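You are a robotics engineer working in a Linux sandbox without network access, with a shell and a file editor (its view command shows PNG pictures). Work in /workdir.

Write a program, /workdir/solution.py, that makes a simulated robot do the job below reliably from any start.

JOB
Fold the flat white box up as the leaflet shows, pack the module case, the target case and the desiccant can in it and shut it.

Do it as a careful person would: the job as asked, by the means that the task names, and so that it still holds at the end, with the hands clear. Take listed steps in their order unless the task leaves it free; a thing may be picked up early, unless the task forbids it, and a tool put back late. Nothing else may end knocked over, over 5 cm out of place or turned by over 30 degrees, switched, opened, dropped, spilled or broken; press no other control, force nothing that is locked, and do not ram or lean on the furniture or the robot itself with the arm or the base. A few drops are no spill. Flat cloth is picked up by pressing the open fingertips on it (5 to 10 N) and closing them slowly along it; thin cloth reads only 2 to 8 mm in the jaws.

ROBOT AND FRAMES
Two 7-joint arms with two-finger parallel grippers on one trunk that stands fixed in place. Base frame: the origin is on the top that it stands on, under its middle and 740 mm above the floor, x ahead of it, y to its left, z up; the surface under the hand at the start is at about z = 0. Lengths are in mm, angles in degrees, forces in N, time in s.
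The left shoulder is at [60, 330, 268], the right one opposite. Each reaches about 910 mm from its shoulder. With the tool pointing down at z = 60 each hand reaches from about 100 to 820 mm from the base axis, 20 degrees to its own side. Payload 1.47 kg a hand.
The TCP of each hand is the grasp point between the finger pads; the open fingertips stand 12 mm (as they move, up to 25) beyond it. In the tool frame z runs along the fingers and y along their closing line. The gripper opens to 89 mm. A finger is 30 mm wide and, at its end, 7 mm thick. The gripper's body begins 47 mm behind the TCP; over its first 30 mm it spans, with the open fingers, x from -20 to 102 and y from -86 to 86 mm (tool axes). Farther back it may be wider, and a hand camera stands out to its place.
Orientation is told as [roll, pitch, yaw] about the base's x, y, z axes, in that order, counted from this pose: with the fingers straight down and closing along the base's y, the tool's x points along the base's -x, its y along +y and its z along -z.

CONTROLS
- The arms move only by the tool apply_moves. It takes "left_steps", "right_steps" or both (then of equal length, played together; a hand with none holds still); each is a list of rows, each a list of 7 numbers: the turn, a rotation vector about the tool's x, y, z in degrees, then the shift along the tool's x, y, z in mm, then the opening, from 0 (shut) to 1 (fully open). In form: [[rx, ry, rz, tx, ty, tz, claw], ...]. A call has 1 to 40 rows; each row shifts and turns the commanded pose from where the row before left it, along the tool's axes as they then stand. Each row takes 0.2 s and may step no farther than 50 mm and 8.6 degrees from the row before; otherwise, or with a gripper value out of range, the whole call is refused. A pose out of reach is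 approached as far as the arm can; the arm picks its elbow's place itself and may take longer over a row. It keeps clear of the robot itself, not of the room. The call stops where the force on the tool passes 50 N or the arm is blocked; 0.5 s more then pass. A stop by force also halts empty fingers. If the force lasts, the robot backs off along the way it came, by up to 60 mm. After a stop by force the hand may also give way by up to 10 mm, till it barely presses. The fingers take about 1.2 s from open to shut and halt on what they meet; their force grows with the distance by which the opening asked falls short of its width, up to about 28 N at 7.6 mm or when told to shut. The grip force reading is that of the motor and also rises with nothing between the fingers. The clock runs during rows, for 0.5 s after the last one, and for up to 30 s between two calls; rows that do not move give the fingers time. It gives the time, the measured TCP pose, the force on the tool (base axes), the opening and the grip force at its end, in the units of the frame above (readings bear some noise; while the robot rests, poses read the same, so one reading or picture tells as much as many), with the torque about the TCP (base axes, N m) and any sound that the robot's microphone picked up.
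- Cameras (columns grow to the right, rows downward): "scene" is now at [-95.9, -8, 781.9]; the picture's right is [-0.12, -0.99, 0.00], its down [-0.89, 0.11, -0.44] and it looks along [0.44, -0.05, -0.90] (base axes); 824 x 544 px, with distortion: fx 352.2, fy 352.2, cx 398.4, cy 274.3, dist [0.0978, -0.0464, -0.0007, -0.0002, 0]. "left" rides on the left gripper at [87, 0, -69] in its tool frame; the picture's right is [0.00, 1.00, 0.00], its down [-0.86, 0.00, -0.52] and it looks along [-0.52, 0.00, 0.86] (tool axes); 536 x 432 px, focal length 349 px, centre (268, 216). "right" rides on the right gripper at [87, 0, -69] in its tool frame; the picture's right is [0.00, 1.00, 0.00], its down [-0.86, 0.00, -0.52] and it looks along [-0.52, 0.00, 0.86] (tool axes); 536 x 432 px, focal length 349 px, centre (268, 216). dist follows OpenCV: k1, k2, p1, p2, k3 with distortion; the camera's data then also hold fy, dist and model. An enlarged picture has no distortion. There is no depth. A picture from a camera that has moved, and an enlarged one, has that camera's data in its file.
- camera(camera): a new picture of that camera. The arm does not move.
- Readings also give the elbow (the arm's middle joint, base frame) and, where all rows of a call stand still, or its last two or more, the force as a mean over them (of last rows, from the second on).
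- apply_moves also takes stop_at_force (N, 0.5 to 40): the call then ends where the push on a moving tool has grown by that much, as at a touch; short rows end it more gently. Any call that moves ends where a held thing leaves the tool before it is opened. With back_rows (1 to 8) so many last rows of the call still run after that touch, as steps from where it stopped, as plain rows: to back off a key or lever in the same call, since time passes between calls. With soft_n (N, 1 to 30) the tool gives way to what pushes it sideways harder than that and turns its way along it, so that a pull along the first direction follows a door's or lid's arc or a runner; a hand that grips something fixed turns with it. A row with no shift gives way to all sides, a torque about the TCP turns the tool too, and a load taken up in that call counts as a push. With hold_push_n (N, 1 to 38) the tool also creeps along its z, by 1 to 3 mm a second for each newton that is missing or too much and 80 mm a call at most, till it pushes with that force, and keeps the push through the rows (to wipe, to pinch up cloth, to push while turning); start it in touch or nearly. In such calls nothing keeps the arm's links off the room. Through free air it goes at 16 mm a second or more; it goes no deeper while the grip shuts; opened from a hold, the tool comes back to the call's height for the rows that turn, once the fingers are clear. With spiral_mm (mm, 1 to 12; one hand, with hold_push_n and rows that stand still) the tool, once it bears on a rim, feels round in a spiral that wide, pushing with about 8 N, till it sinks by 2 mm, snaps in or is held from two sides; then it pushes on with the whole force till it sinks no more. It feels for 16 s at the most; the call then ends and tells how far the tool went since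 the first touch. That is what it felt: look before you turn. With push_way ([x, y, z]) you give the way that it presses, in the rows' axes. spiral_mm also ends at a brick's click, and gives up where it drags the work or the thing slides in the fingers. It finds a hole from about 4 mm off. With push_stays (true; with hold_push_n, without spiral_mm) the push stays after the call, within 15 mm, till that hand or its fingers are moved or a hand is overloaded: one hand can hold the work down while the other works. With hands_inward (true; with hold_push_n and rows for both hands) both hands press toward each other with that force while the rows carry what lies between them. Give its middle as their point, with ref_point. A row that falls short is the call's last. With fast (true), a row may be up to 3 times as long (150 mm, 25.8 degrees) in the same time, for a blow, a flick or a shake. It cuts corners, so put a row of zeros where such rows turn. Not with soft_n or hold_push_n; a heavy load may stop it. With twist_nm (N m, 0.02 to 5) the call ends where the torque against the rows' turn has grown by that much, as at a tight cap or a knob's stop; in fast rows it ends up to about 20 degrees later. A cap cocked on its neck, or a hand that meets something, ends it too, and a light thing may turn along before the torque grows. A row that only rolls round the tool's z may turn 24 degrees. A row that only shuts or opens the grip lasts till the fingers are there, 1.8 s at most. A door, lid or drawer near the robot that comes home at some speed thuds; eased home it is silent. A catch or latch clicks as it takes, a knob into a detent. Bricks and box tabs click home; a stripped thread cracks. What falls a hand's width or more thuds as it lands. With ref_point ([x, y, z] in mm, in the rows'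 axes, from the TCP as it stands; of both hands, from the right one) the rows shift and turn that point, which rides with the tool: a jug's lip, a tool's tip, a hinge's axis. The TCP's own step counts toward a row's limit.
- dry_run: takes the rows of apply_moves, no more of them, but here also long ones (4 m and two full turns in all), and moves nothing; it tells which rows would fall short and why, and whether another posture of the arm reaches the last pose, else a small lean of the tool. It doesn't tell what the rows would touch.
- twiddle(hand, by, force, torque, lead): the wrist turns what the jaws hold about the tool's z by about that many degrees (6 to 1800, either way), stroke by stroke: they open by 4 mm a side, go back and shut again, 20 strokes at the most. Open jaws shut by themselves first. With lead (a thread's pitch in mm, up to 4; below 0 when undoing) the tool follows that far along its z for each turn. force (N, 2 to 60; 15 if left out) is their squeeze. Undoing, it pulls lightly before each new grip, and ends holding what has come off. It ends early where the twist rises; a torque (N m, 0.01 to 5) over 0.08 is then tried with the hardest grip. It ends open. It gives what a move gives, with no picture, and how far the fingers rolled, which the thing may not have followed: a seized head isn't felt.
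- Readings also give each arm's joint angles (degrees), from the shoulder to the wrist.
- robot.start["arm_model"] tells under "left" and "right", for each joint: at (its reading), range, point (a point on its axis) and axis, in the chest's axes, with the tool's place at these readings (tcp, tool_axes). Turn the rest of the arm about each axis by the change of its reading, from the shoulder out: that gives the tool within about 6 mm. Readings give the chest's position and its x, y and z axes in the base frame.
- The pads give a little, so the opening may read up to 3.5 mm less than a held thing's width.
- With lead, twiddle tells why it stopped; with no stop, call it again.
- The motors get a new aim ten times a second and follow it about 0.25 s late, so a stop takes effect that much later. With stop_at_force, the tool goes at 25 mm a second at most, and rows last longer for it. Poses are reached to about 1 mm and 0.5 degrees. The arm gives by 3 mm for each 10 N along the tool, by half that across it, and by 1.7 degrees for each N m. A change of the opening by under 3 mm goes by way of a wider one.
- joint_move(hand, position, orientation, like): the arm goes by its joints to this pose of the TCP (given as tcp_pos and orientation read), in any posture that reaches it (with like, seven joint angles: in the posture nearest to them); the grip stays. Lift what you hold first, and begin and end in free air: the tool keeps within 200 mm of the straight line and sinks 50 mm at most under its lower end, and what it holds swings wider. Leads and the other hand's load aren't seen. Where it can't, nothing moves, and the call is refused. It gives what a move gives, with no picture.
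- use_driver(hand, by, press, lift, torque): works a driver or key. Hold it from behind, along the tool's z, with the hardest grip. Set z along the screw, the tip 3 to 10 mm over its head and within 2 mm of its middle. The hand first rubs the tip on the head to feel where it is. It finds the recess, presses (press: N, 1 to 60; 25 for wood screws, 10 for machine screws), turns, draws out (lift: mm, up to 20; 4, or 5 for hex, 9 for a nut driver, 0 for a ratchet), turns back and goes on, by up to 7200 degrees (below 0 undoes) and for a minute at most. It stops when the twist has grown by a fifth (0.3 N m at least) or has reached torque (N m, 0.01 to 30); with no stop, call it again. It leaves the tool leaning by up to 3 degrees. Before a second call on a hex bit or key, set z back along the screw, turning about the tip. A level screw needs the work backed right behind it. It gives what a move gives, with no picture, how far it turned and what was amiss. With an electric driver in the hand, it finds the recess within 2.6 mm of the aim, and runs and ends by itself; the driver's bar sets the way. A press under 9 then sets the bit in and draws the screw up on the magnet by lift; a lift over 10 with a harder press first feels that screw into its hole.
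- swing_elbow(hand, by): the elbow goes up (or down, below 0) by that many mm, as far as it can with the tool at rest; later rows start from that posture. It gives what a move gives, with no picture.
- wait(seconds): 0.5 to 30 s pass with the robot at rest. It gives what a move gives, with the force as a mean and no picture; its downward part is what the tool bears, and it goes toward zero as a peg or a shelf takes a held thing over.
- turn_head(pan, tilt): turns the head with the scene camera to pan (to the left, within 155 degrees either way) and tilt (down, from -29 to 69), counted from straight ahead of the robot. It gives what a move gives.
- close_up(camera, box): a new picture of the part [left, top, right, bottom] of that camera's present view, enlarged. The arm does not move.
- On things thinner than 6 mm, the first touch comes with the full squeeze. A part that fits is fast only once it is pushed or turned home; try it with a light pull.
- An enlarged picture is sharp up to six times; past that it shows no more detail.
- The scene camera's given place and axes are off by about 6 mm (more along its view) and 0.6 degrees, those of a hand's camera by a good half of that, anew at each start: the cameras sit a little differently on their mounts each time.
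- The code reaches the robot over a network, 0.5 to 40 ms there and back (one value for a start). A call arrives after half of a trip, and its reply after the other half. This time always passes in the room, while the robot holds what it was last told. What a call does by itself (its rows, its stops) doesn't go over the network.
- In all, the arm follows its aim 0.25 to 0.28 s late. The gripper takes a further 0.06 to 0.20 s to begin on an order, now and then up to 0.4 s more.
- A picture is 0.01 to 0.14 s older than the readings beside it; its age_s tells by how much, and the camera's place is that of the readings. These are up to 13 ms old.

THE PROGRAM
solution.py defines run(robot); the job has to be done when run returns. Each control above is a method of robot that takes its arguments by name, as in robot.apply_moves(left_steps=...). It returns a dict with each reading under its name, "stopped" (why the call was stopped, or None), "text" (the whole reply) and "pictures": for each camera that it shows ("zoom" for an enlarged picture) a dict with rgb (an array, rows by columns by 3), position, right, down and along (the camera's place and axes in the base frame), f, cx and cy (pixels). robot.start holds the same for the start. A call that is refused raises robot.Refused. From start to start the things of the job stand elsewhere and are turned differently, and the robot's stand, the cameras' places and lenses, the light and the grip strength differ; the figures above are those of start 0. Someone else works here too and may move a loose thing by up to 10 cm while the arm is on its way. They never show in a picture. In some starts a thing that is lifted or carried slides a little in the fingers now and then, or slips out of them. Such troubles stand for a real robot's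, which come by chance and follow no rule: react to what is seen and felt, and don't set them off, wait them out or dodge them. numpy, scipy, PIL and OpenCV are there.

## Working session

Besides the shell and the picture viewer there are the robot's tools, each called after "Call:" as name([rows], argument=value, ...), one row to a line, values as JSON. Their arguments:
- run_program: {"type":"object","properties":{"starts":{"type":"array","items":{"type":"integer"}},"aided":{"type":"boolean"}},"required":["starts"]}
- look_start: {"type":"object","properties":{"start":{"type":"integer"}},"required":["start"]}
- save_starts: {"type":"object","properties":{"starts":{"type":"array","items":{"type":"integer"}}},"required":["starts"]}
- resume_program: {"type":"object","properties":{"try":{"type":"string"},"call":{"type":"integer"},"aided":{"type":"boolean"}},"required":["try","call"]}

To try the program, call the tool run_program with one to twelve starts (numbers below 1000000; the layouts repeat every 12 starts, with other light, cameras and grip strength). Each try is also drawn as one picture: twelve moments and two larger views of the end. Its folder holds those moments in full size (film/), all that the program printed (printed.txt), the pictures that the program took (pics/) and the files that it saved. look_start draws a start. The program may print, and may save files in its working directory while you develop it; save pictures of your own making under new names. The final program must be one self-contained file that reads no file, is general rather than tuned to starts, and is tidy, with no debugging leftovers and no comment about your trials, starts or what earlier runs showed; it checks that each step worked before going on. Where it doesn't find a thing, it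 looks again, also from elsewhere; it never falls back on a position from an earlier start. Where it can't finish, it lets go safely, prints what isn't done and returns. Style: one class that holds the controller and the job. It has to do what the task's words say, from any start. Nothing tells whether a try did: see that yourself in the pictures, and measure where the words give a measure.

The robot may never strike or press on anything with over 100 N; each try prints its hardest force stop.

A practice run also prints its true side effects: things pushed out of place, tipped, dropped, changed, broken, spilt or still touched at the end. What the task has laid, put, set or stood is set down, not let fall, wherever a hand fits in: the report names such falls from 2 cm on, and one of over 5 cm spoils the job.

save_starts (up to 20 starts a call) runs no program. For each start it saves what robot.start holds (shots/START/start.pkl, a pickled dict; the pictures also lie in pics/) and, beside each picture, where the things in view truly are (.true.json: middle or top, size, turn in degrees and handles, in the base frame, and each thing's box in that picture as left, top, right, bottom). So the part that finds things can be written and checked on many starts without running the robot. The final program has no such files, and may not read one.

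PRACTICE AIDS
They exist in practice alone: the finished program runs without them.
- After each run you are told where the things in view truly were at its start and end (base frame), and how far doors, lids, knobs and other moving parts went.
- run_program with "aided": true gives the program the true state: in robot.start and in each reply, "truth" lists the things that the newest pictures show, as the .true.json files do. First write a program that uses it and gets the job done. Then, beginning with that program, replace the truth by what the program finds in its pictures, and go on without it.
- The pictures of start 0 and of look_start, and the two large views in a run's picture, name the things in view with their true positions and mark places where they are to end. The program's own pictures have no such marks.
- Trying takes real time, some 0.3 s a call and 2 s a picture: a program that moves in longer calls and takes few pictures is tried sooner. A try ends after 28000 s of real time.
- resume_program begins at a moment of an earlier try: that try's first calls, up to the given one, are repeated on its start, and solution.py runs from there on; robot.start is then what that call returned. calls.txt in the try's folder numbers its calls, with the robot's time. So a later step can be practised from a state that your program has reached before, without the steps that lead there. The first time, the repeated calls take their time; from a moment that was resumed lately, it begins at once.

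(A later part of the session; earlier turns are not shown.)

```bash
cd /workdir && ls && cat job.py && cat dev.py && cat st.py && cat mk2.sh && cat last.sh
```

```text
__pycache__
dev.py
e1.py
e2.py
e3.py
job.py
kin.py
last.sh
lib.py
mk.sh
mk2.sh
mont.py
pics
rect.py
runs
shots
solution.py
st.py
start0
import re

import cv2
import numpy as np
from scipy.optimize import least_squares
from scipy.spatial.transform import Rotation

HANDS = ("left", "right")
DOWN = np.diag([-1.0, 1.0, -1.0])
UP = np.array([0.0, 0.0, 1.0])
OPEN = 89.0
WRIST = 247.0

# The fingers (mm)
PLATE = 6.1
BAR = 12.7
BAR_START = 8.0
HALF_FINGER = 15.5

# The blank (mm)
CARD = 3.2
SIDE = 86.6
END = 81.6
WALL = 39.1
EAR = 78.3


class Failure(Exception):
    """A step did not work and could not be put right."""


def vec(*values):
    return np.array(values, float)


def turn(axis, degrees):
    return Rotation.from_euler(axis, degrees, degrees=True).as_matrix()


def unit(degrees):
    return vec(np.cos(np.radians(degrees)), np.sin(np.radians(degrees)))


def heading(v):
    return np.degrees(np.arctan2(v[1], v[0]))


def tip_length(width):
    """How far the fingertips stand beyond the TCP at this opening."""
    return np.sqrt(55.0 ** 2 - (width / 2 - 9.0) ** 2) - 29.8


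def tool(yaw, lean_a=0.0, lean_b=0.0):
    """Axes of a tool that points down, its wrist leaning toward +a and +b by these angles."""
    return turn("y", lean_a) @ turn("x", -lean_b) @ turn("z", yaw) @ DOWN


class BoxPacker:
    def __init__(self, robot):
        self.robot = robot
        self.state = robot.start
        self.aim = {h: self.pose(h) + (min(OPEN, self.state[h + "_width"]),) for h in HANDS}
        self.origin, self.axes = np.zeros(3), np.eye(3)
        self.front, self.back = "right", "left"
        self.models = robot.start["arm_model"]
        self.chest = vec(*robot.start["chest position"])

    # ---------------------------------------------------------------- motion

    def call(self, name, **args):
        reply = getattr(self.robot, name)(**args)
        if "left_tcp_pos" in reply:
            self.state = reply
        return reply

    def pose(self, hand):
        return vec(*self.state[hand + "_tcp_pos"]), turn("xyz", self.state[hand + "_orientation"]) @ DOWN

    def force(self, hand):
        return vec(*self.state[hand + "_force"])

    def move_both(self, paths, step=25.0, angle=8.0, laden=False, **options):
        """Leads each hand through its waypoints (place, axes, opening), in step with the other."""
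        tracks = {h: [self.aim[h]] for h in paths}
        for goals in zip(*paths.values()):
            starts = [tracks[h][-1] for h in paths]
            turns = [Rotation.from_matrix(s[1].T @ g[1]).as_rotvec() for s, g in zip(starts, goals)]
            count = max(max(np.linalg.norm(g[0] - s[0]) / step, np.degrees(np.linalg.norm(t)) / angle)
                        for s, g, t in zip(starts, goals, turns))
            count = max(1, int(np.ceil(count - 1e-6)))
            for hand, s, g, t in zip(paths, starts, goals, turns):
                tracks[hand] += [(s[0] + k * (g[0] - s[0]), s[1] @ Rotation.from_rotvec(k * t).as_matrix(),
                                  s[2] + k * (g[2] - s[2])) for k in np.arange(1, count + 1) / count]
        for first in range(0, len(next(iter(tracks.values()))) - 1, 40):
            parts = {h: track[first:first + 41] for h, track in tracks.items()}
            rows = {h + "_steps": [self.row(a, b) for a, b in zip(part, part[1:])] for h, part in parts.items()}
            reply = self.call("apply_moves", **rows, **options)
            self.aim.update({h: part[-1] for h, part in parts.items()})
            if reply["stopped"] or "as far as the arm can" in reply["text"]:
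                self.settle(*paths)
                slip = re.search(r"row (\d+).*left the tool", reply["stopped"] or "")
                if slip and not laden:
                    rest = {h: track[first + int(slip[1]):] for h, track in tracks.items()}
                    return self.move_both(rest, step, angle, **options)
                return reply["stopped"] or "the arm fell short"
        return None

    def settle(self, *hands):
        """Takes the measured pose as the one that the next rows start from."""
        self.aim.update({h: self.pose(h) + self.aim[h][2:] for h in hands})

    @staticmethod
    def row(start, goal):
        spin = Rotation.from_matrix(start[1].T @ goal[1]).as_rotvec(degrees=True)
        return [float(x) for x in (*spin, *(start[1].T @ (goal[0] - start[0])), np.clip(goal[2] / OPEN, 0, 1))]

    def move(self, hand, *waypoints, **options):
        stopped = self.move_both({hand: waypoints}, **options)
        if stopped:
            raise Failure(f"the {hand} hand was held up: {stopped}")

    def feel(self, hand, waypoint, force=2.0, step=1.0):
        """Moves toward the waypoint till the hand touches something, and tells whether it did."""
        return bool(self.move_both({hand: [waypoint]}, step, stop_at_force=force))

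    def grip(self, hand, width):
        return self.move(hand, self.aim[hand][:2] + (width,))

    def shifted(self, hand, shift):
        place, axes, width = self.aim[hand]
        return place + shift, axes, width

    def shoulder(self, hand):
        return self.chest + self.models[hand]["point"][0]

    def chain(self, hand, joints):
        """The TCP, the tool's axes, and a point and the axis of each joint, at these joint angles."""
        model = self.models[hand]
        spin, shift, points, axes = np.eye(3), self.chest, [], []
        for point, axis, angle in zip(np.array(model["point"]), np.array(model["axis"]), joints - vec(*model["at"])):
            points.append(spin @ point + shift)
            axes.append(spin @ axis)
            step = Rotation.from_rotvec(axis * angle, degrees=True).as_matrix()
            shift, spin = shift + spin @ (point - step @ point), spin @ step
        return spin @ model["tcp"] + shift, spin @ np.transpose(model["tool_axes"]), np.array(points), np.array(axes)

    def posture(self, hand, place, axes):
        """Joint angles that give this pose with the elbow upright."""
        sign = np.sign(self.models[hand]["axis"][0][2])
        joints = vec(sign * heading(place - WRIST * axes[:, 2] - self.shoulder(hand)) - 10, -10, 10, 120, 0, 70, 0)
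        joints[6] = sign * heading(self.chain(hand, joints)[1].T @ axes[:, 0])
        for _ in range(40):
            tcp, now, points, hinges = self.chain(hand, joints)
            error = np.r_[place - tcp, 300 * Rotation.from_matrix(axes @ now.T).as_rotvec()]
            jacobian = np.vstack([np.cross(hinges, tcp - points).T, 300 * hinges.T])
            jacobian[:, 2] = 0
            step = np.degrees(jacobian.T @ np.linalg.solve(jacobian @ jacobian.T + 100 * np.eye(6), error))
            joints += step * 20 / max(20, np.abs(step).max())
        joints[6] = (joints[6] + 180) % 360 - 180
        return joints

    def jump(self, hand, place, axes):
        """Goes by the joints to a pose in free air, ending with the elbow upright."""
        angles = Rotation.from_matrix(axes @ DOWN).as_euler("xyz", degrees=True)
        self.call("joint_move", hand=hand, position=place.tolist(), orientation=angles.tolist(),
                  like=self.posture(hand, place, axes).tolist())
        self.settle(hand)
        if np.linalg.norm(self.aim[hand][0] - place) > 10:
            raise Failure(f"the {hand} arm could not be brought round")

    def polar(self, hand, waypoint, height):
        """A waypoint, no lower than this, as reach, bearing, height, yaw, lean and opening.

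        The yaw is counted so that the wrist's stop is never crossed."""
        place, axes, width = waypoint
        lean = Rotation.align_vectors([axes[:, 2]], [-UP])[0]
        offset = (place - self.shoulder(hand))[:2]
        stop = heading(offset - WRIST * axes[:2, 2])
        yaw = stop + (heading(-lean.inv().apply(axes[:, 0])) - stop) % 360
        return vec(np.linalg.norm(offset), heading(offset), max(place[2], height), yaw, *lean.as_rotvec(degrees=True), width)

    def route(self, hand, goal, height):
        """Waypoints that lead up to this height of the TCP, round the shoulder, and down to the goal."""
        start, end = self.polar(hand, self.aim[hand], height), self.polar(hand, goal, height)
        count = int(np.linalg.norm((end - start)[:7] / (36, 2000 / max(start[0], end[0]), 36, 7.5, 7.5, 7.5, 7.5))) + 2
        return [(vec(*(self.shoulder(hand)[:2] + p[0] * unit(p[1])), p[2]),
                 Rotation.from_rotvec(p[4:7], degrees=True).as_matrix() @ tool(p[3]), p[7])
                for p in np.linspace(start, end, count)] + [goal]

    def travel(self, hand, goal, height=95.0):
        self.move(hand, *self.route(hand, goal, height), step=37)

    def park(self, hand, height=150.0):
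        side = 1 if hand == "left" else -1
        self.travel(hand, (vec(325, 220 * side, max(180, height)), tool(180 - 30 * side), self.aim[hand][2]), height)

    def get_ready(self):
        """Brings both hands over the leaflet's top to where the work begins."""
        for hand, side in zip(HANDS, (1, -1)):
            self.move(hand, self.shifted(hand, UP * max(0, 340 - self.aim[hand][0][2])))
            self.jump(hand, vec(350, 220 * side, 340), tool(180 - 30 * side))
            self.park(hand)

    # ---------------------------------------------------------------- the box's frame

    def set_frame(self, x, y, yaw):
        """a runs across the box, away from the robot; b runs from its front to its lid."""
        self.origin, self.axes = vec(x, y, 0), turn("z", yaw)
        self.front, self.back = "right", "left"
        if self.axes[0, 0] < 0:
            self.axes[:, 0] *= -1
            self.front, self.back = "left", "right"

    def at(self, a, b, z, axes, width=0.0, point=(0.0, 0.0)):
        """The waypoint that puts this point of the fingertips' plane at (a, b, z) of the box."""
        place = vec(a, b, z) - axes @ vec(*point, tip_length(width))
        mirror = np.diag([1.0, np.sign(np.linalg.det(self.axes)), 1.0])
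        return self.origin + self.axes @ place, self.axes @ axes @ mirror, width

    def where(self, hand, point=(0.0, 0.0)):
        """Where that point of the fingertips' plane is now, in the box's frame."""
        place, axes = self.pose(hand)
        offset = vec(point[0], point[1] * np.sign(np.linalg.det(self.axes)), tip_length(self.state[hand + "_width"]))
        return self.axes.T @ (place + axes @ offset - self.origin)

    # ---------------------------------------------------------------- folding

    def pin(self, hand, a, b, axes, push=32.0):
        """Holds the box's floor down with shut fingers."""
        self.travel(hand, self.at(a, b, CARD + 12, axes))
        self.move(hand, self.at(a, b, CARD + 3, axes), step=5)
        press = dict(push_stays=True, push_way=(-self.aim[hand][1][2]).tolist())
        self.move(hand, *[self.aim[hand]] * 3, hold_push_n=min(push, 14), **press)
        for ahead in (push / 14, 1) if push > 14 else ():
            shift = 0.4 * ahead * self.force(hand) * (1, 1, 0)
            self.move(hand, *[self.shifted(hand, k * shift) for k in (0.4, 0.8, 1, 1)], hold_push_n=push, **press)
            self.note("pin", hand)
        if self.force(hand)[2] < 0.6 * push:
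            raise Failure("the box could not be held down")

    def unpin(self, hand):
        self.move(hand, self.shifted(hand, 30 * UP), step=15)
        self.settle(hand)

    def touch_down(self, hand, spot, out):
        self.travel(hand, spot(out + 2, 10))
        self.move(hand, spot(out, 2.5), step=5)
        self.feel(hand, spot(out, -4))

    def lift_edge(self, hand, spot, reach, squeeze, top=85.0):
        """Presses on the edge of a flat panel and takes it up by friction till the crease keeps a bend.

        spot(out, z) gives the waypoint with the fingertip that far out from the crease."""
        def arc(*angles, below=0.3):
            return [spot(reach * out - 2, reach * up - below) for out, up in map(unit, angles)]

        self.move(hand, spot(reach + 4, -0.3), *arc(0), step=3)
        self.note("edge", hand)
        inward = self.aim[hand][1].T @ (spot(0, 0)[0] - spot(1, 0)[0])
        self.move(hand, *arc(0, 0, 0, 0, 13, 26, 38), step=3, hold_push_n=squeeze, push_way=inward.tolist())
        self.note("lifted", hand)
        if np.linalg.norm(self.pose(hand)[0] - self.aim[hand][0]) > 14:
            raise Failure("slipped")
        self.move(hand, *arc(*np.linspace(54, top, 3), below=5), step=3)
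        self.note("on", hand)

    @staticmethod
    def on_panel(angle, reach, margin=6.0):
        """Where the fingertip has to be (out from the crease, up from it) for its back to bend a panel so far."""
        along, normal = unit(angle), unit(angle - 90)
        step = vec(BAR - PLATE, -BAR_START)
        if angle < 90:
            place = reach * along + step - (0, margin)
        else:
            place = (reach - margin) * along + step + normal * max(0.0, -normal @ step)
        return place + normal * (CARD / 2 - vec(3.0, 1.5))

    def edge_spot(self, crease, outward, yaw):
        def spot(out, z):
            return self.at(*(crease + (out + PLATE) * outward), z, tool(yaw))
        return spot

    def fold_up(self, hand, spot, reach, top=136, dwell=10, squeeze=16, rise=0):
        """Bends a flat panel up and over."""
        self.touch_down(hand, spot, reach + 7)
        self.lift_edge(hand, spot, reach, squeeze)
        self.move(hand, spot(reach + 14, 0.8 * reach), step=8)
        self.settle(hand)
        self.move(hand, spot(reach + 12, 1.5), step=8)
        self.note("rest", hand)
        arc = [self.on_panel(angle, reach) + (0, rise * angle / top) for angle in np.linspace(20, top, 9)]
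        arc = [spot(out, max(1.0, z + CARD / 2)) for out, z in arc]
        self.move(hand, *arc, step=4)
        self.note("bent", hand)
        self.call("wait", seconds=dwell)
        self.move(hand, *arc[:2:-1], step=6)
        self.note("after", hand)

    def raise_side(self, side, hand, holder, b=0.0):
        own = {self.front: 270, self.back: 90}
        self.pin(holder, -64 * side, b, tool(own[holder], -5 * side))
        self.fold_up(hand, self.edge_spot(vec(side * SIDE, b), vec(side, 0), own[hand]), WALL)

    def carry(self, hand, x, y):
        """Takes the blank by its standing far side and sets it down square, with its middle at (x, y)."""
        axes = tool(270 if hand == self.front else 90, 8)
        self.travel(hand, self.at(SIDE + 2, 40, 18, axes, 40))
        self.move(hand, self.at(SIDE + 2, 40, 14, axes))
        self.grip(hand, 0)
        self.note("gripped", hand)
        self.move(hand, self.at(SIDE + 2, 40, 40, turn("x", 3) @ axes), step=6)
        self.note("up", hand)
        self.set_frame(x, y, 0 if self.front == "right" else 180)
        self.move(hand, self.at(SIDE + 2, 40, 40, turn("x", 3) @ axes), self.at(SIDE + 2, 40, 14, axes), step=8, angle=3)
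        self.note("down", hand)
        self.grip(hand, 30)
        self.move(hand, self.shifted(hand, 50 * UP))

    def fold_ear(self, side, end, dwell):
        hand = self.front if end < 0 else self.back
        axes = tool(180 + 45 * end * (1 if side > 0 else 1))
        path = []
        for angle in np.linspace(-25, 146, 10):
            along = vec(-side, end) * unit(90 - angle)
            normal = vec(side, end) * unit(angle)
            reach = HALF_FINGER * abs(normal @ axes[:2, 0]) + PLATE * abs(normal @ axes[:2, 1])
            reach = max(reach, 8 * abs(normal @ axes[:2, 0]) + BAR * abs(normal @ axes[:2, 1]))
            place = vec(side * (SIDE + 2), end * EAR) + 32 * along + (reach + CARD / 2 - 1) * normal
            path.append(self.at(*place, 9, axes))
        self.travel(hand, path[0])
        self.move(hand, *path, step=6)
        self.note("ear", hand)
        if dwell:
            self.call("wait", seconds=dwell)
        self.move(hand, *path[:3:-1], step=10)
        self.note("ear rest", hand)

    def raise_front(self):
        hand = self.front
        spot = self.edge_spot(vec(0, -121), vec(0, -1), 180)
        self.touch_down(hand, spot, 50)
        self.lift_edge(hand, spot, 42.8, 13, 80)
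        self.move(hand, spot(56, 30), step=8)
        self.settle(hand)
        self.note("inner rest", hand)
        self.move(hand, self.outer_pad(-180, 42, 12, 34), self.outer_pad(-166, 36, 12, 34), step=12)
        self.move(hand, self.outer_pad(-162, 10, 12, 34), self.outer_pad(-148, 12, 12, 34),
                  self.outer_pad(-132, 17, 5, 30), step=5)
        self.note("under", hand)
        self.move(hand, self.at(0, -126, 18, tool(180), 5), step=2)
        self.grip(hand, 0)
        self.note("pinched", hand)
        self.move(hand, self.at(0, -128, 9, tool(180, 0, 6)), step=2, angle=2)
        self.note("pressed", hand)
        self.call("wait", seconds=3)
        for angle, lean in ((15, -6), (30, -6), (55, -3), (78, 0)):
            b, z = vec(-END, CARD / 2) + 45.5 * unit(180 - angle) + 12 * unit(90 + lean)
            self.move(hand, self.at(0, b, z, tool(180, 0, -lean)), step=4, angle=2)
            self.note("raise", hand)
        self.call("wait", seconds=4)
        self.grip(hand, 30)
        self.move(hand, self.at(0, -100, 90, tool(180), 34), step=10)
        self.note("front rest", hand)

    def outer_pad(self, b, z, lean, width):
        """The waypoint with the tip of the front-side finger's pad at (b, z), the wrist leaning to the front."""
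        return self.at(0, b, z, tool(180, 0, -lean), width, (0, width / 2))

    def roll_in(self):
        hand, outer = self.front, self.outer_pad
        self.move(hand, outer(-175, 85, 0, 33), outer(-175, 60, 0, 33), step=15)
        self.move(hand, outer(-132, 57, 10, 33), step=6)
        self.note("half", hand)
        for b, z, lean, width in ((-102, 42, 24, 33), (-87, 31, 25, 33), (-86, 27, 12, 33), (-85, 22, 0, 29), (-84, 16, 0, 22), (-83, 12, 0, 16)):
            self.move(hand, outer(b, z, lean, width), step=3, angle=2.5)
            self.note("in", hand)
        self.move(hand, self.at(0, -EAR, 11, tool(180), 9)[:2] + (0.0,))
        self.call("wait", seconds=1)
        self.note("shut", hand)
        self.call("camera", camera=hand)
        self.grip(hand, 60)
        self.note("let go", hand)
import builtins
np.set_printoptions(precision=1,suppress=True,linewidth=170)
_log=open('log.txt','w')
def log(*a,**k): builtins.print(*a,**k,file=_log,flush=True)
AB={'left side':'LS','right side':'RS','left front ear':'LF','right front ear':'RF','left back ear':'LB','right back ear':'RB','front wall':'FW','wall top':'WT','inner wall':'IW','back wall':'BW','lid':'LID','left lid wing':'LW','right lid wing':'RW','lid flap':'FL'}
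ARM={'left': {'at': [32.08, -10.85, 6.61, 109.83, 1.21, 80.94, -141.62], 'range': [[-175.0, 175.0], [-116.0, 118.0], [-175.0, 175.0], [-3.0, 181.0], [-175.0, 175.0], [-95.0, 178.0], [-175.0, 175.0]], 'point': [[60.0, 330.0, 0.0], [60.0, 330.0, 0.0], [13.3, 359.3, 287.8], [53.4, 327.0, 297.6], [327.1, 108.1, 320.3], [327.1, 108.1, 320.3], [386.7, 60.9, 223.3]], 'axis': [[0.0, 0.0, -1.0], [0.5312, 0.8473, 0.0], [0.1595, -0.1, -0.9821], [0.6234, 0.7816, 0.0217], [-0.7742, 0.6131, 0.1572], [0.6209, 0.7839, 0.0008], [-0.0007, -0.0005, 1.0]], 'slides': [False, False, False, False, False, False, False], 'tcp': [386.9, 61.0, 73.5], 'tool_axes': [[-1.0, 0.0, -0.0007], [0.0, 1.0, 0.0005], [0.0007, 0.0005, -1.0]]}, 'right': {'at': [-64.3, -13.72, 41.06, 111.21, 9.11, 79.35, 154.26], 'range': [[-175.0, 175.0], [-116.0, 118.0], [-175.0, 175.0], [-3.0, 181.0], [-175.0, 175.0], [-95.0, 178.0], [-175.0, 175.0]], 'point': [[60.0, -330.0, 0.0], [60.0, -330.0, 0.0], [29.9, -267.4, 284.7], [77.6, -287.1, 294.1], [398.8, -428.5, 306.0], [398.8, -428.5, 306.0], [467.3, -461.5, 209.0]], 'axis': [[0.0, 0.0, 1.0], [0.9011, 0.4337, 0.0], [-0.1028, 0.2137, 0.9715], [0.4027, 0.902, -0.1557], [0.8851, -0.4271, -0.1848], [0.4346, 0.9006, -0.0001], [-0.0001, -0.0001, -1.0]], 'slides': [False, False, False, False, False, False, False], 'tcp': [467.3, -461.5, 59.2], 'tool_axes': [[-1.0, 0.0003, 0.0001], [0.0003, 1.0, -0.0001], [-0.0001, -0.0001, -1.0]]}}
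class Dev(BoxPacker):
    def __init__(s,robot,n=0):
        s.n=n; s.truth=robot.start.get('truth') or []
        robot.start.setdefault('arm_model',ARM); robot.start.setdefault('chest position',[0,0,268])
        super().__init__(robot)
        for h in HANDS:
            if s.state[h+'_finger_force']>10: s.aim[h]=s.aim[h][:2]+(0.0,)
    def call(s,name,**k):
        r=super().call(name,**k); s.n+=1; s.truth=r.get('truth') or s.truth
        x=[l for l in r['text'].split('\n') if l.strip() and not l.startswith(('left_','right_','time_s','chest','head pan','left joints allow','right joints allow','stops so far'))]
        if 'left_elbow' in r and r['left_elbow'][1]>415: log(f'  <{s.n}> ELBOW',r['left_elbow'])
        if x and name not in('camera','close_up') and 'as was asked' not in x[0]: log(f'  <{s.n}>',' | '.join(x)[:230])
        return r
    def move_both(s,paths,*a,**k):
        r=super().move_both(paths,*a,**k)
        if r and 'short' in r: log(f'  <{s.n}> SHORT',[(h,s.pose(h)[0]-paths[h][-1][0],s.state[h+'_joint angles']) for h in paths])
        return r
    def parts(s): return {t['name'][15:]:t for t in s.truth if t['name'].startswith('flat')}
    def note(s,tag,*hands):
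        T=s.parts()
        log(f"[{s.n} {s.state['time_s']:.0f}s] {tag}",*[f"{h[0]} at{s.where(h)} F{s.axes.T@s.force(h)} w{s.state[h+'_width']} J{s.state[h+'_joint angles'][2]:.0f},{s.state[h+'_joint angles'][6]:.0f}" for h in hands],'|',' '.join(f"{a}={T[k]['now']:.0f}" for k,a in AB.items() if k in T and abs(T[k]['now'])>1.5),*(([int(x) for x in T['']['centre']],T['']['yaw'],T['']['tilt']) if '' in T else ()))
    def snap(s,tag='',b=30,size=230):
        if not hasattr(s,'scene'): s.scene=s.robot.start['pictures'].get('scene') or s.call('camera',camera='scene')['pictures']['scene']
        c=s.scene; d=s.origin+s.axes@vec(0,b,30)-c['position']; z=d@c['along']
        x,y=c['cx']+c['f']*(d@c['right'])/z,c['cy']+c['f']*(d@c['down'])/z; r=c['f']*size/z
        s.call('close_up',camera='scene',box=[int(max(0,x-r)),int(max(0,y-r*.66)),int(min(824,x+r)),int(min(544,y+r*.66))]); s.note('snap '+tag)
    def true_frame(s):
        T=s.parts(); A=[(0,0)];B=[T['']['centre'][:2]]
        for k,p in {'left side':(-86.6,0),'right side':(86.6,0),'front wall':(0,-81.7),'back wall':(0,81.6)}.items():
            if k in T: A.append(p);B.append(T[k]['pivot'][:2])
        A=np.array(A,float);B=np.array(B,float);a=A-A.mean(0);b=B-B.mean(0); y0=np.radians(T['']['yaw']); W=5000
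        yaw=np.degrees(np.arctan2((a[:,0]*b[:,1]-a[:,1]*b[:,0]).sum()+W*np.sin(y0),(a*b).sum()+W*np.cos(y0)))
        o=B.mean(0)-turn('z',yaw)[:2,:2]@A.mean(0); s.set_frame(*o,yaw); log('frame',o,round(yaw,1))
def run(robot):
    try: stage(robot)
    except Failure as e: log('FAIL',e)
def stage(robot):
    c=Dev(robot,81); c.origin=vec(250,10,0); c.snap(); c.true_frame()
    c.unpin('left'); c.pin('left',0,22,tool(180,0,20),28)
    c.fold_ear(1,-1,5)
    c.raise_front(); c.roll_in()
    c.park('right'); c.snap()
#!/bin/bash
cd /workdir; cat job.py dev.py st.py > solution.py; python3 -m py_compile solution.py; date +%T
#!/bin/bash
cd /workdir; date +%T; d=$(ls -d runs/* | tail -1); cut -c1-${1:-200} $d/log.txt
```

```bash
cd /workdir && cat rect.py && cat mont.py && ls -la start0 start0/pics && ls -d tries/* 2>/dev/null | tail -5
```

```text
import cv2,json,numpy as np
def load(f):
    c=json.load(open(f+'.json')); c={k:(np.array(v) if isinstance(v,list) else v) for k,v in c.items()}; c['rgb']=cv2.imread(f+'.png')[:,:,::-1]; return c
def proj(c,P):
    d=P-c['position']; z=d@c['along']
    return np.stack([c['cx']+c['f']*(d@c['right'])/z,c['cy']+c['f']*(d@c['down'])/z],-1)
def rect(c,o,yaw,ur,vr,s,z=3):
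    u,v=np.meshgrid(np.arange(ur[0],ur[1],1/s),np.arange(vr[0],vr[1],1/s),indexing='ij')
    a=np.radians(yaw)
    P=np.stack([o[0]+u*np.cos(a)-v*np.sin(a),o[1]+u*np.sin(a)+v*np.cos(a),0*u+z],-1)
    q=proj(c,P).astype(np.float32)-0.5
    return cv2.remap(np.ascontiguousarray(c['rgb'][:,:,::-1]),q[...,0],q[...,1],cv2.INTER_CUBIC)
def grid(im,ur,vr,s,step=10):
    im=im.copy();g=im.copy()
    for u in range(ur[0],ur[1],step):
        cv2.line(g,(0,int((u-ur[0])*s)),(9999,int((u-ur[0])*s)),(255,0,0),1); cv2.putText(im,str(u),(0,int((u-ur[0])*s)),0,.4,(0,255,255));cv2.putText(g,str(u),(0,int((u-ur[0])*s)),0,.4,(0,255,255))
    for v in range(vr[0],vr[1],step):
        cv2.line(g,(int((v-vr[0])*s),0),(int((v-vr[0])*s),9999),(255,0,0),1)
        for i in (im,g): cv2.putText(i,str(v),(int((v-vr[0])*s),10),0,.35,(0,255,255))
    return cv2.addWeighted(im,.7,g,.3,0)
if __name__=='__main__':
    d='runs/003_start7/pics/'
    ur=(-140,140)
    a=grid(rect(load(d+'007_zoom'),(215,29),167.3,ur,(-180,0),3.5),ur,(-180,0),3.5)
    b=grid(rect(load(d+'009_left'),(215,29),167.3,ur,(0,160),3.5),ur,(0,160),3.5)
    c=grid(rect(load(d+'012_left'),(215,29),167.3,ur,(160,320),3.5),ur,(160,320),3.5)
    cv2.imwrite('pics/m.png',np.hstack([a,b,c]))
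def ray(c,x,y):
    if 'dist' in c:
        K=np.array([[c['f'],0,c['cx']],[0,c.get('fy',c['f']),c['cy']],[0,0,1]]); a,b=cv2.undistortPoints(np.array([[[x,y]]],float),K,c['dist'])[0,0]
    else: a,b=(x-c['cx'])/c['f'],(y-c['cy'])/c['f']
    d=c['along']+a*c['right']+b*c['down']; return c['position'],d/np.linalg.norm(d)
def tri(*rs):
    A=sum(np.eye(3)-np.outer(d,d) for o,d in rs); b=sum((np.eye(3)-np.outer(d,d))@o for o,d in rs); return np.linalg.solve(A,b).round(0)
def onz(r,z): return (r[0]+r[1]*(z-r[0][2])/r[1][2]).round(0)
import sys,cv2,numpy as np,glob,os
# usage: mont.py out cols scale files...
os.path.exists(sys.argv[1]) and os.remove(sys.argv[1])
out=sys.argv[1];cols=int(sys.argv[2]);sc=float(sys.argv[3]);fs=sys.argv[4:]
ims=[]
for f in fs:
    im=cv2.imread(f); im=cv2.resize(im,None,fx=sc,fy=sc,interpolation=cv2.INTER_AREA)
    cv2.putText(im,os.path.basename(f)[:-4],(3,14),0,0.5,(0,255,255),1); ims.append(im)
H=max(i.shape[0] for i in ims);W=max(i.shape[1] for i in ims)
rows=(len(ims)+cols-1)//cols
g=np.zeros((rows*H,cols*W,3),np.uint8)
for k,im in enumerate(ims): g[k//cols*H:k//cols*H+im.shape[0],k%cols*W:k%cols*W+im.shape[1]]=im
cv2.imwrite(out,g)
start0:
total 12
drwxr-xr-x 3 agent agent 4096 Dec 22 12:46 .
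drwxr-xr-x 7 agent agent 4096 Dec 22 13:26 ..
drwxr-xr-x 2 agent agent 4096 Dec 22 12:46 pics

start0/pics:
total 1004
drwxr-xr-x 2 agent agent   4096 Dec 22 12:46 .
drwxr-xr-x 3 agent agent   4096 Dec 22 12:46 ..
-rw-r--r-- 1 agent agent    191 Jan  1  1970 000_left.json
-rw-r--r-- 1 agent agent 265031 Jan  1  1970 000_left.png
-rw-r--r-- 1 agent agent    191 Jan  1  1970 000_right.json
-rw-r--r-- 1 agent agent 223439 Jan  1  1970 000_right.png
-rw-r--r-- 1 agent agent    274 Jan  1  1970 000_scene.json
-rw-r--r-- 1 agent agent 513793 Jan  1  1970 000_scene.png
```

```bash
cd /workdir && ./last.sh 220; ls runs; ls runs/031*/ runs/031*/pics runs/031*/film
```

```text
14:49:41
[83 216s] snap  | LS=78 RS=77 LF=80 RF=70 LB=84 RB=78 [252, 10, 1] 0.0 0
frame [251.6  10. ] -0.1
[88 222s] pin l at[ 0.5 22.6  2.8] F[ 1.2  4.2 29.4] w0.0 J-4,-18 | LS=78 RS=77 LF=80 RF=70 LB=84 RB=78 [252, 10, 1] 0.0 0
[89 224s] pin l at[ 0.5 22.6  2.8] F[-0.5 -0.9 28.4] w0.0 J-4,-19 | LS=78 RS=77 LF=80 RF=70 LB=84 RB=78 [252, 10, 1] 0.0 0
[91 232s] ear r at[ 58.8 -59.3   9.1] F[-0.2 -1.1  0. ] w0.0 J19,97 | LS=78 RS=75 LF=80 RF=146 LB=84 RB=78 [252, 10, 1] 0.0 0
[93 241s] ear rest r at[  73.  -112.1    8.4] F[ 0.6  0.2 -0.5] w0.0 J16,87 | LS=78 RS=75 LF=80 RF=85 LB=84 RB=78 [252, 10, 1] 0.0 0
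[97 247s] edge r at[  -1.1 -170.4   -0.1] F[ 2.9 -6.4  1.7] w0.0 J9,38 | LS=78 RS=75 LF=80 RF=85 LB=84 RB=78 [252, 10, 1] 0.0 0
[98 251s] lifted r at[  -1.9 -163.2   25.7] F[  1.3 -11.2   1.6] w0.0 J10,39 | LS=78 RS=75 LF=80 RF=85 LB=84 RB=78 FW=8 WT=12 IW=11 [252, 10, 1] 0.0 0
[99 254s] on r at[  -1.6 -134.    38.3] F[ 1.5 -4.6  2.9] w0.0 J12,42 | LS=78 RS=75 LF=80 RF=85 LB=84 RB=78 FW=4 WT=25 IW=60 [252, 10, 1] 0.0 0
[100 256s] inner rest r at[  -1.5 -183.3   29.9] F[-0.   0.2  0.9] w0.0 J7,35 | LS=78 RS=75 LF=80 RF=85 LB=84 RB=78 WT=10 IW=28 [252, 10, 1] 0.0 0
[102 260s] under r at[   0.6 -117.7   20. ] F[-1.  -3.6  3. ] w30.9 J7,39 | LS=78 RS=75 LF=80 RF=85 LB=84 RB=78 FW=2 WT=21 IW=55 [252, 10, 1] 0.0 0
[104 262s] pinched r at[   0.6 -126.    19.3] F[-1.6 -2.1  1.1] w3.2 J10,46 | LS=78 RS=75 LF=80 RF=85 LB=84 RB=78 FW=5 WT=24 IW=62 [252, 11, 1] 0.0 0
[105 264s] pressed r at[   0.9 -125.6   14.8] F[-2.8 -2.7 13.5] w3.0 J14,55 | LS=78 RS=75 LF=80 RF=85 LB=84 RB=78 WT=16 IW=80 [252, 11, 1] 0.0 0
[107 269s] raise r at[   1.1 -123.6   26.1] F[ 3.  -0.4 -3.8] w3.0 J14,54 | LS=78 RS=75 LF=80 RF=85 LB=84 RB=78 FW=14 WT=16 IW=65 [252, 11, 1] 0.0 0
[108 270s] raise r at[   1.1 -119.8   34.8] F[ 0.9 -0.8 -3.9] w3.0 J14,54 | LS=78 RS=75 LF=80 RF=85 LB=84 RB=78 FW=26 WT=16 IW=54 [252, 11, 1] 0.0 0
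[109 272s] raise r at[   0.9 -107.3   49.7] F[ 3.5 -1.8 -4.8] w3.0 J13,51 | LS=78 RS=75 LF=80 RF=85 LB=84 RB=78 FW=52 WT=10 IW=31 [252, 11, 1] 0.0 0
[110 273s] raise r at[  1.1 -91.9  57.3] F[ 3.7 -3.3 -3.4] w3.0 J13,50 | LS=77 RS=75 LF=85 RF=85 LB=84 RB=78 FW=75 WT=6 IW=11 [252, 11, 1] 0.0 0
[113 281s] front rest r at[  0.1 -99.7  91.3] F[0.3 0.8 0.3] w34.0 J11,47 | LS=77 RS=75 LF=80 RF=85 LB=84 RB=78 FW=41 WT=10 IW=32 [252, 11, 1] 0.0 0
[115 285s] half r at[   1.  -114.9   60.8] F[ 0.8 -1.7  0. ] w32.4 J2,34 | LS=77 RS=75 LF=80 RF=85 LB=84 RB=78 FW=56 WT=15 IW=49 [252, 11, 1] 0.0 0
[116 287s] in r at[  0.8 -86.3  49.7] F[ 0.  -1.2  3. ] w32.7 J-18,7 | LS=76 RS=75 LF=86 RF=85 LB=84 RB=78 FW=77 WT=19 IW=59 [252, 11, 1] 0.0 0
[117 289s] in r at[  0.5 -71.1  38.9] F[-0.9 -1.6  5.6] w33.3 J-27,-4 | LS=76 RS=75 LF=96 RF=96 LB=84 RB=78 FW=92 WT=22 IW=69 [252, 11, 1] 0.0 0
[118 291s] in r at[  1.  -65.7  36.6] F[-1.8  2.  13.5] w36.5 J-6,33 | LS=76 RS=76 LF=93 RF=92 LB=84 RB=78 FW=90 WT=19 IW=84 [252, 11, 1] 0.0 0
[119 293s] in r at[  1.2 -65.6  33.1] F[-5.9 -0.3 22.6] w38.0 J2,54 | LS=77 RS=77 LF=90 RF=90 LB=84 RB=78 FW=89 WT=15 IW=97 [252, 11, 1] 0.0 0
[120 294s] in r at[  1.2 -65.5  29.8] F[-7.6  3.3 25.3] w40.0 J2,54 | LS=78 RS=78 LF=89 RF=89 LB=84 RB=78 FW=89 WT=15 IW=101 [252, 11, 1] 0.0 0
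[121 295s] in r at[  1.2 -64.9  26.2] F[-7.4  9.5 22.1] w42.6 J2,54 | LS=79 RS=79 LF=89 RF=89 LB=84 RB=78 FW=89 WT=17 IW=104 [252, 11, 1] 0.0 0
[123 297s] shut r at[  1.5 -66.5  24.9] F[-9.7 11.6 22.3] w38.4 J2,53 | LS=81 RS=81 LF=89 RF=89 LB=84 RB=78 FW=89 WT=22 IW=109 [252, 10, 1] 0.0 0
[125 299s] let go r at[  1.  -68.   29.3] F[ 0.  -0.2  0.1] w60.3 J2,52 | LS=80 RS=80 LF=84 RF=85 LB=84 RB=78 FW=68 WT=10 IW=61 [252, 10, 1] 0.0 0
[127 302s] snap  | LS=80 RS=80 LF=80 RF=85 LB=84 RB=78 FW=50 WT=10 IW=61 [252, 10, 1] 0.0 0
002_start0
003_start7
004_start7
005_start7
006_start7
007_start7
008_start7
009_start7
010_start7
011_start7
012_start7
013_start5
014_start5
015_start5
016_start5
017_start5
018_start5
019_start5
020_start5
021_start5
022_start5
023_start5
024_start5
025_start5
026_start5
027_start5
028_start5
029_start5
030_start5
031_start5
runs/031_start5/:
calls.txt
film
film.png
log.txt
pics
printed.txt
solution.py

runs/031_start5/film:
00_212s.png
01_216s.png
02_216s.png
03_232s.png
04_246s.png
05_246s.png
06_260s.png
07_260s.png
08_278s.png
09_293s.png
10_293s.png
11_302s.png

runs/031_start5/pics:
116_scene.json
116_scene.png
117_zoom.json
117_zoom.png
163_right.json
163_right.png
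166_zoom.json
166_zoom.png
```

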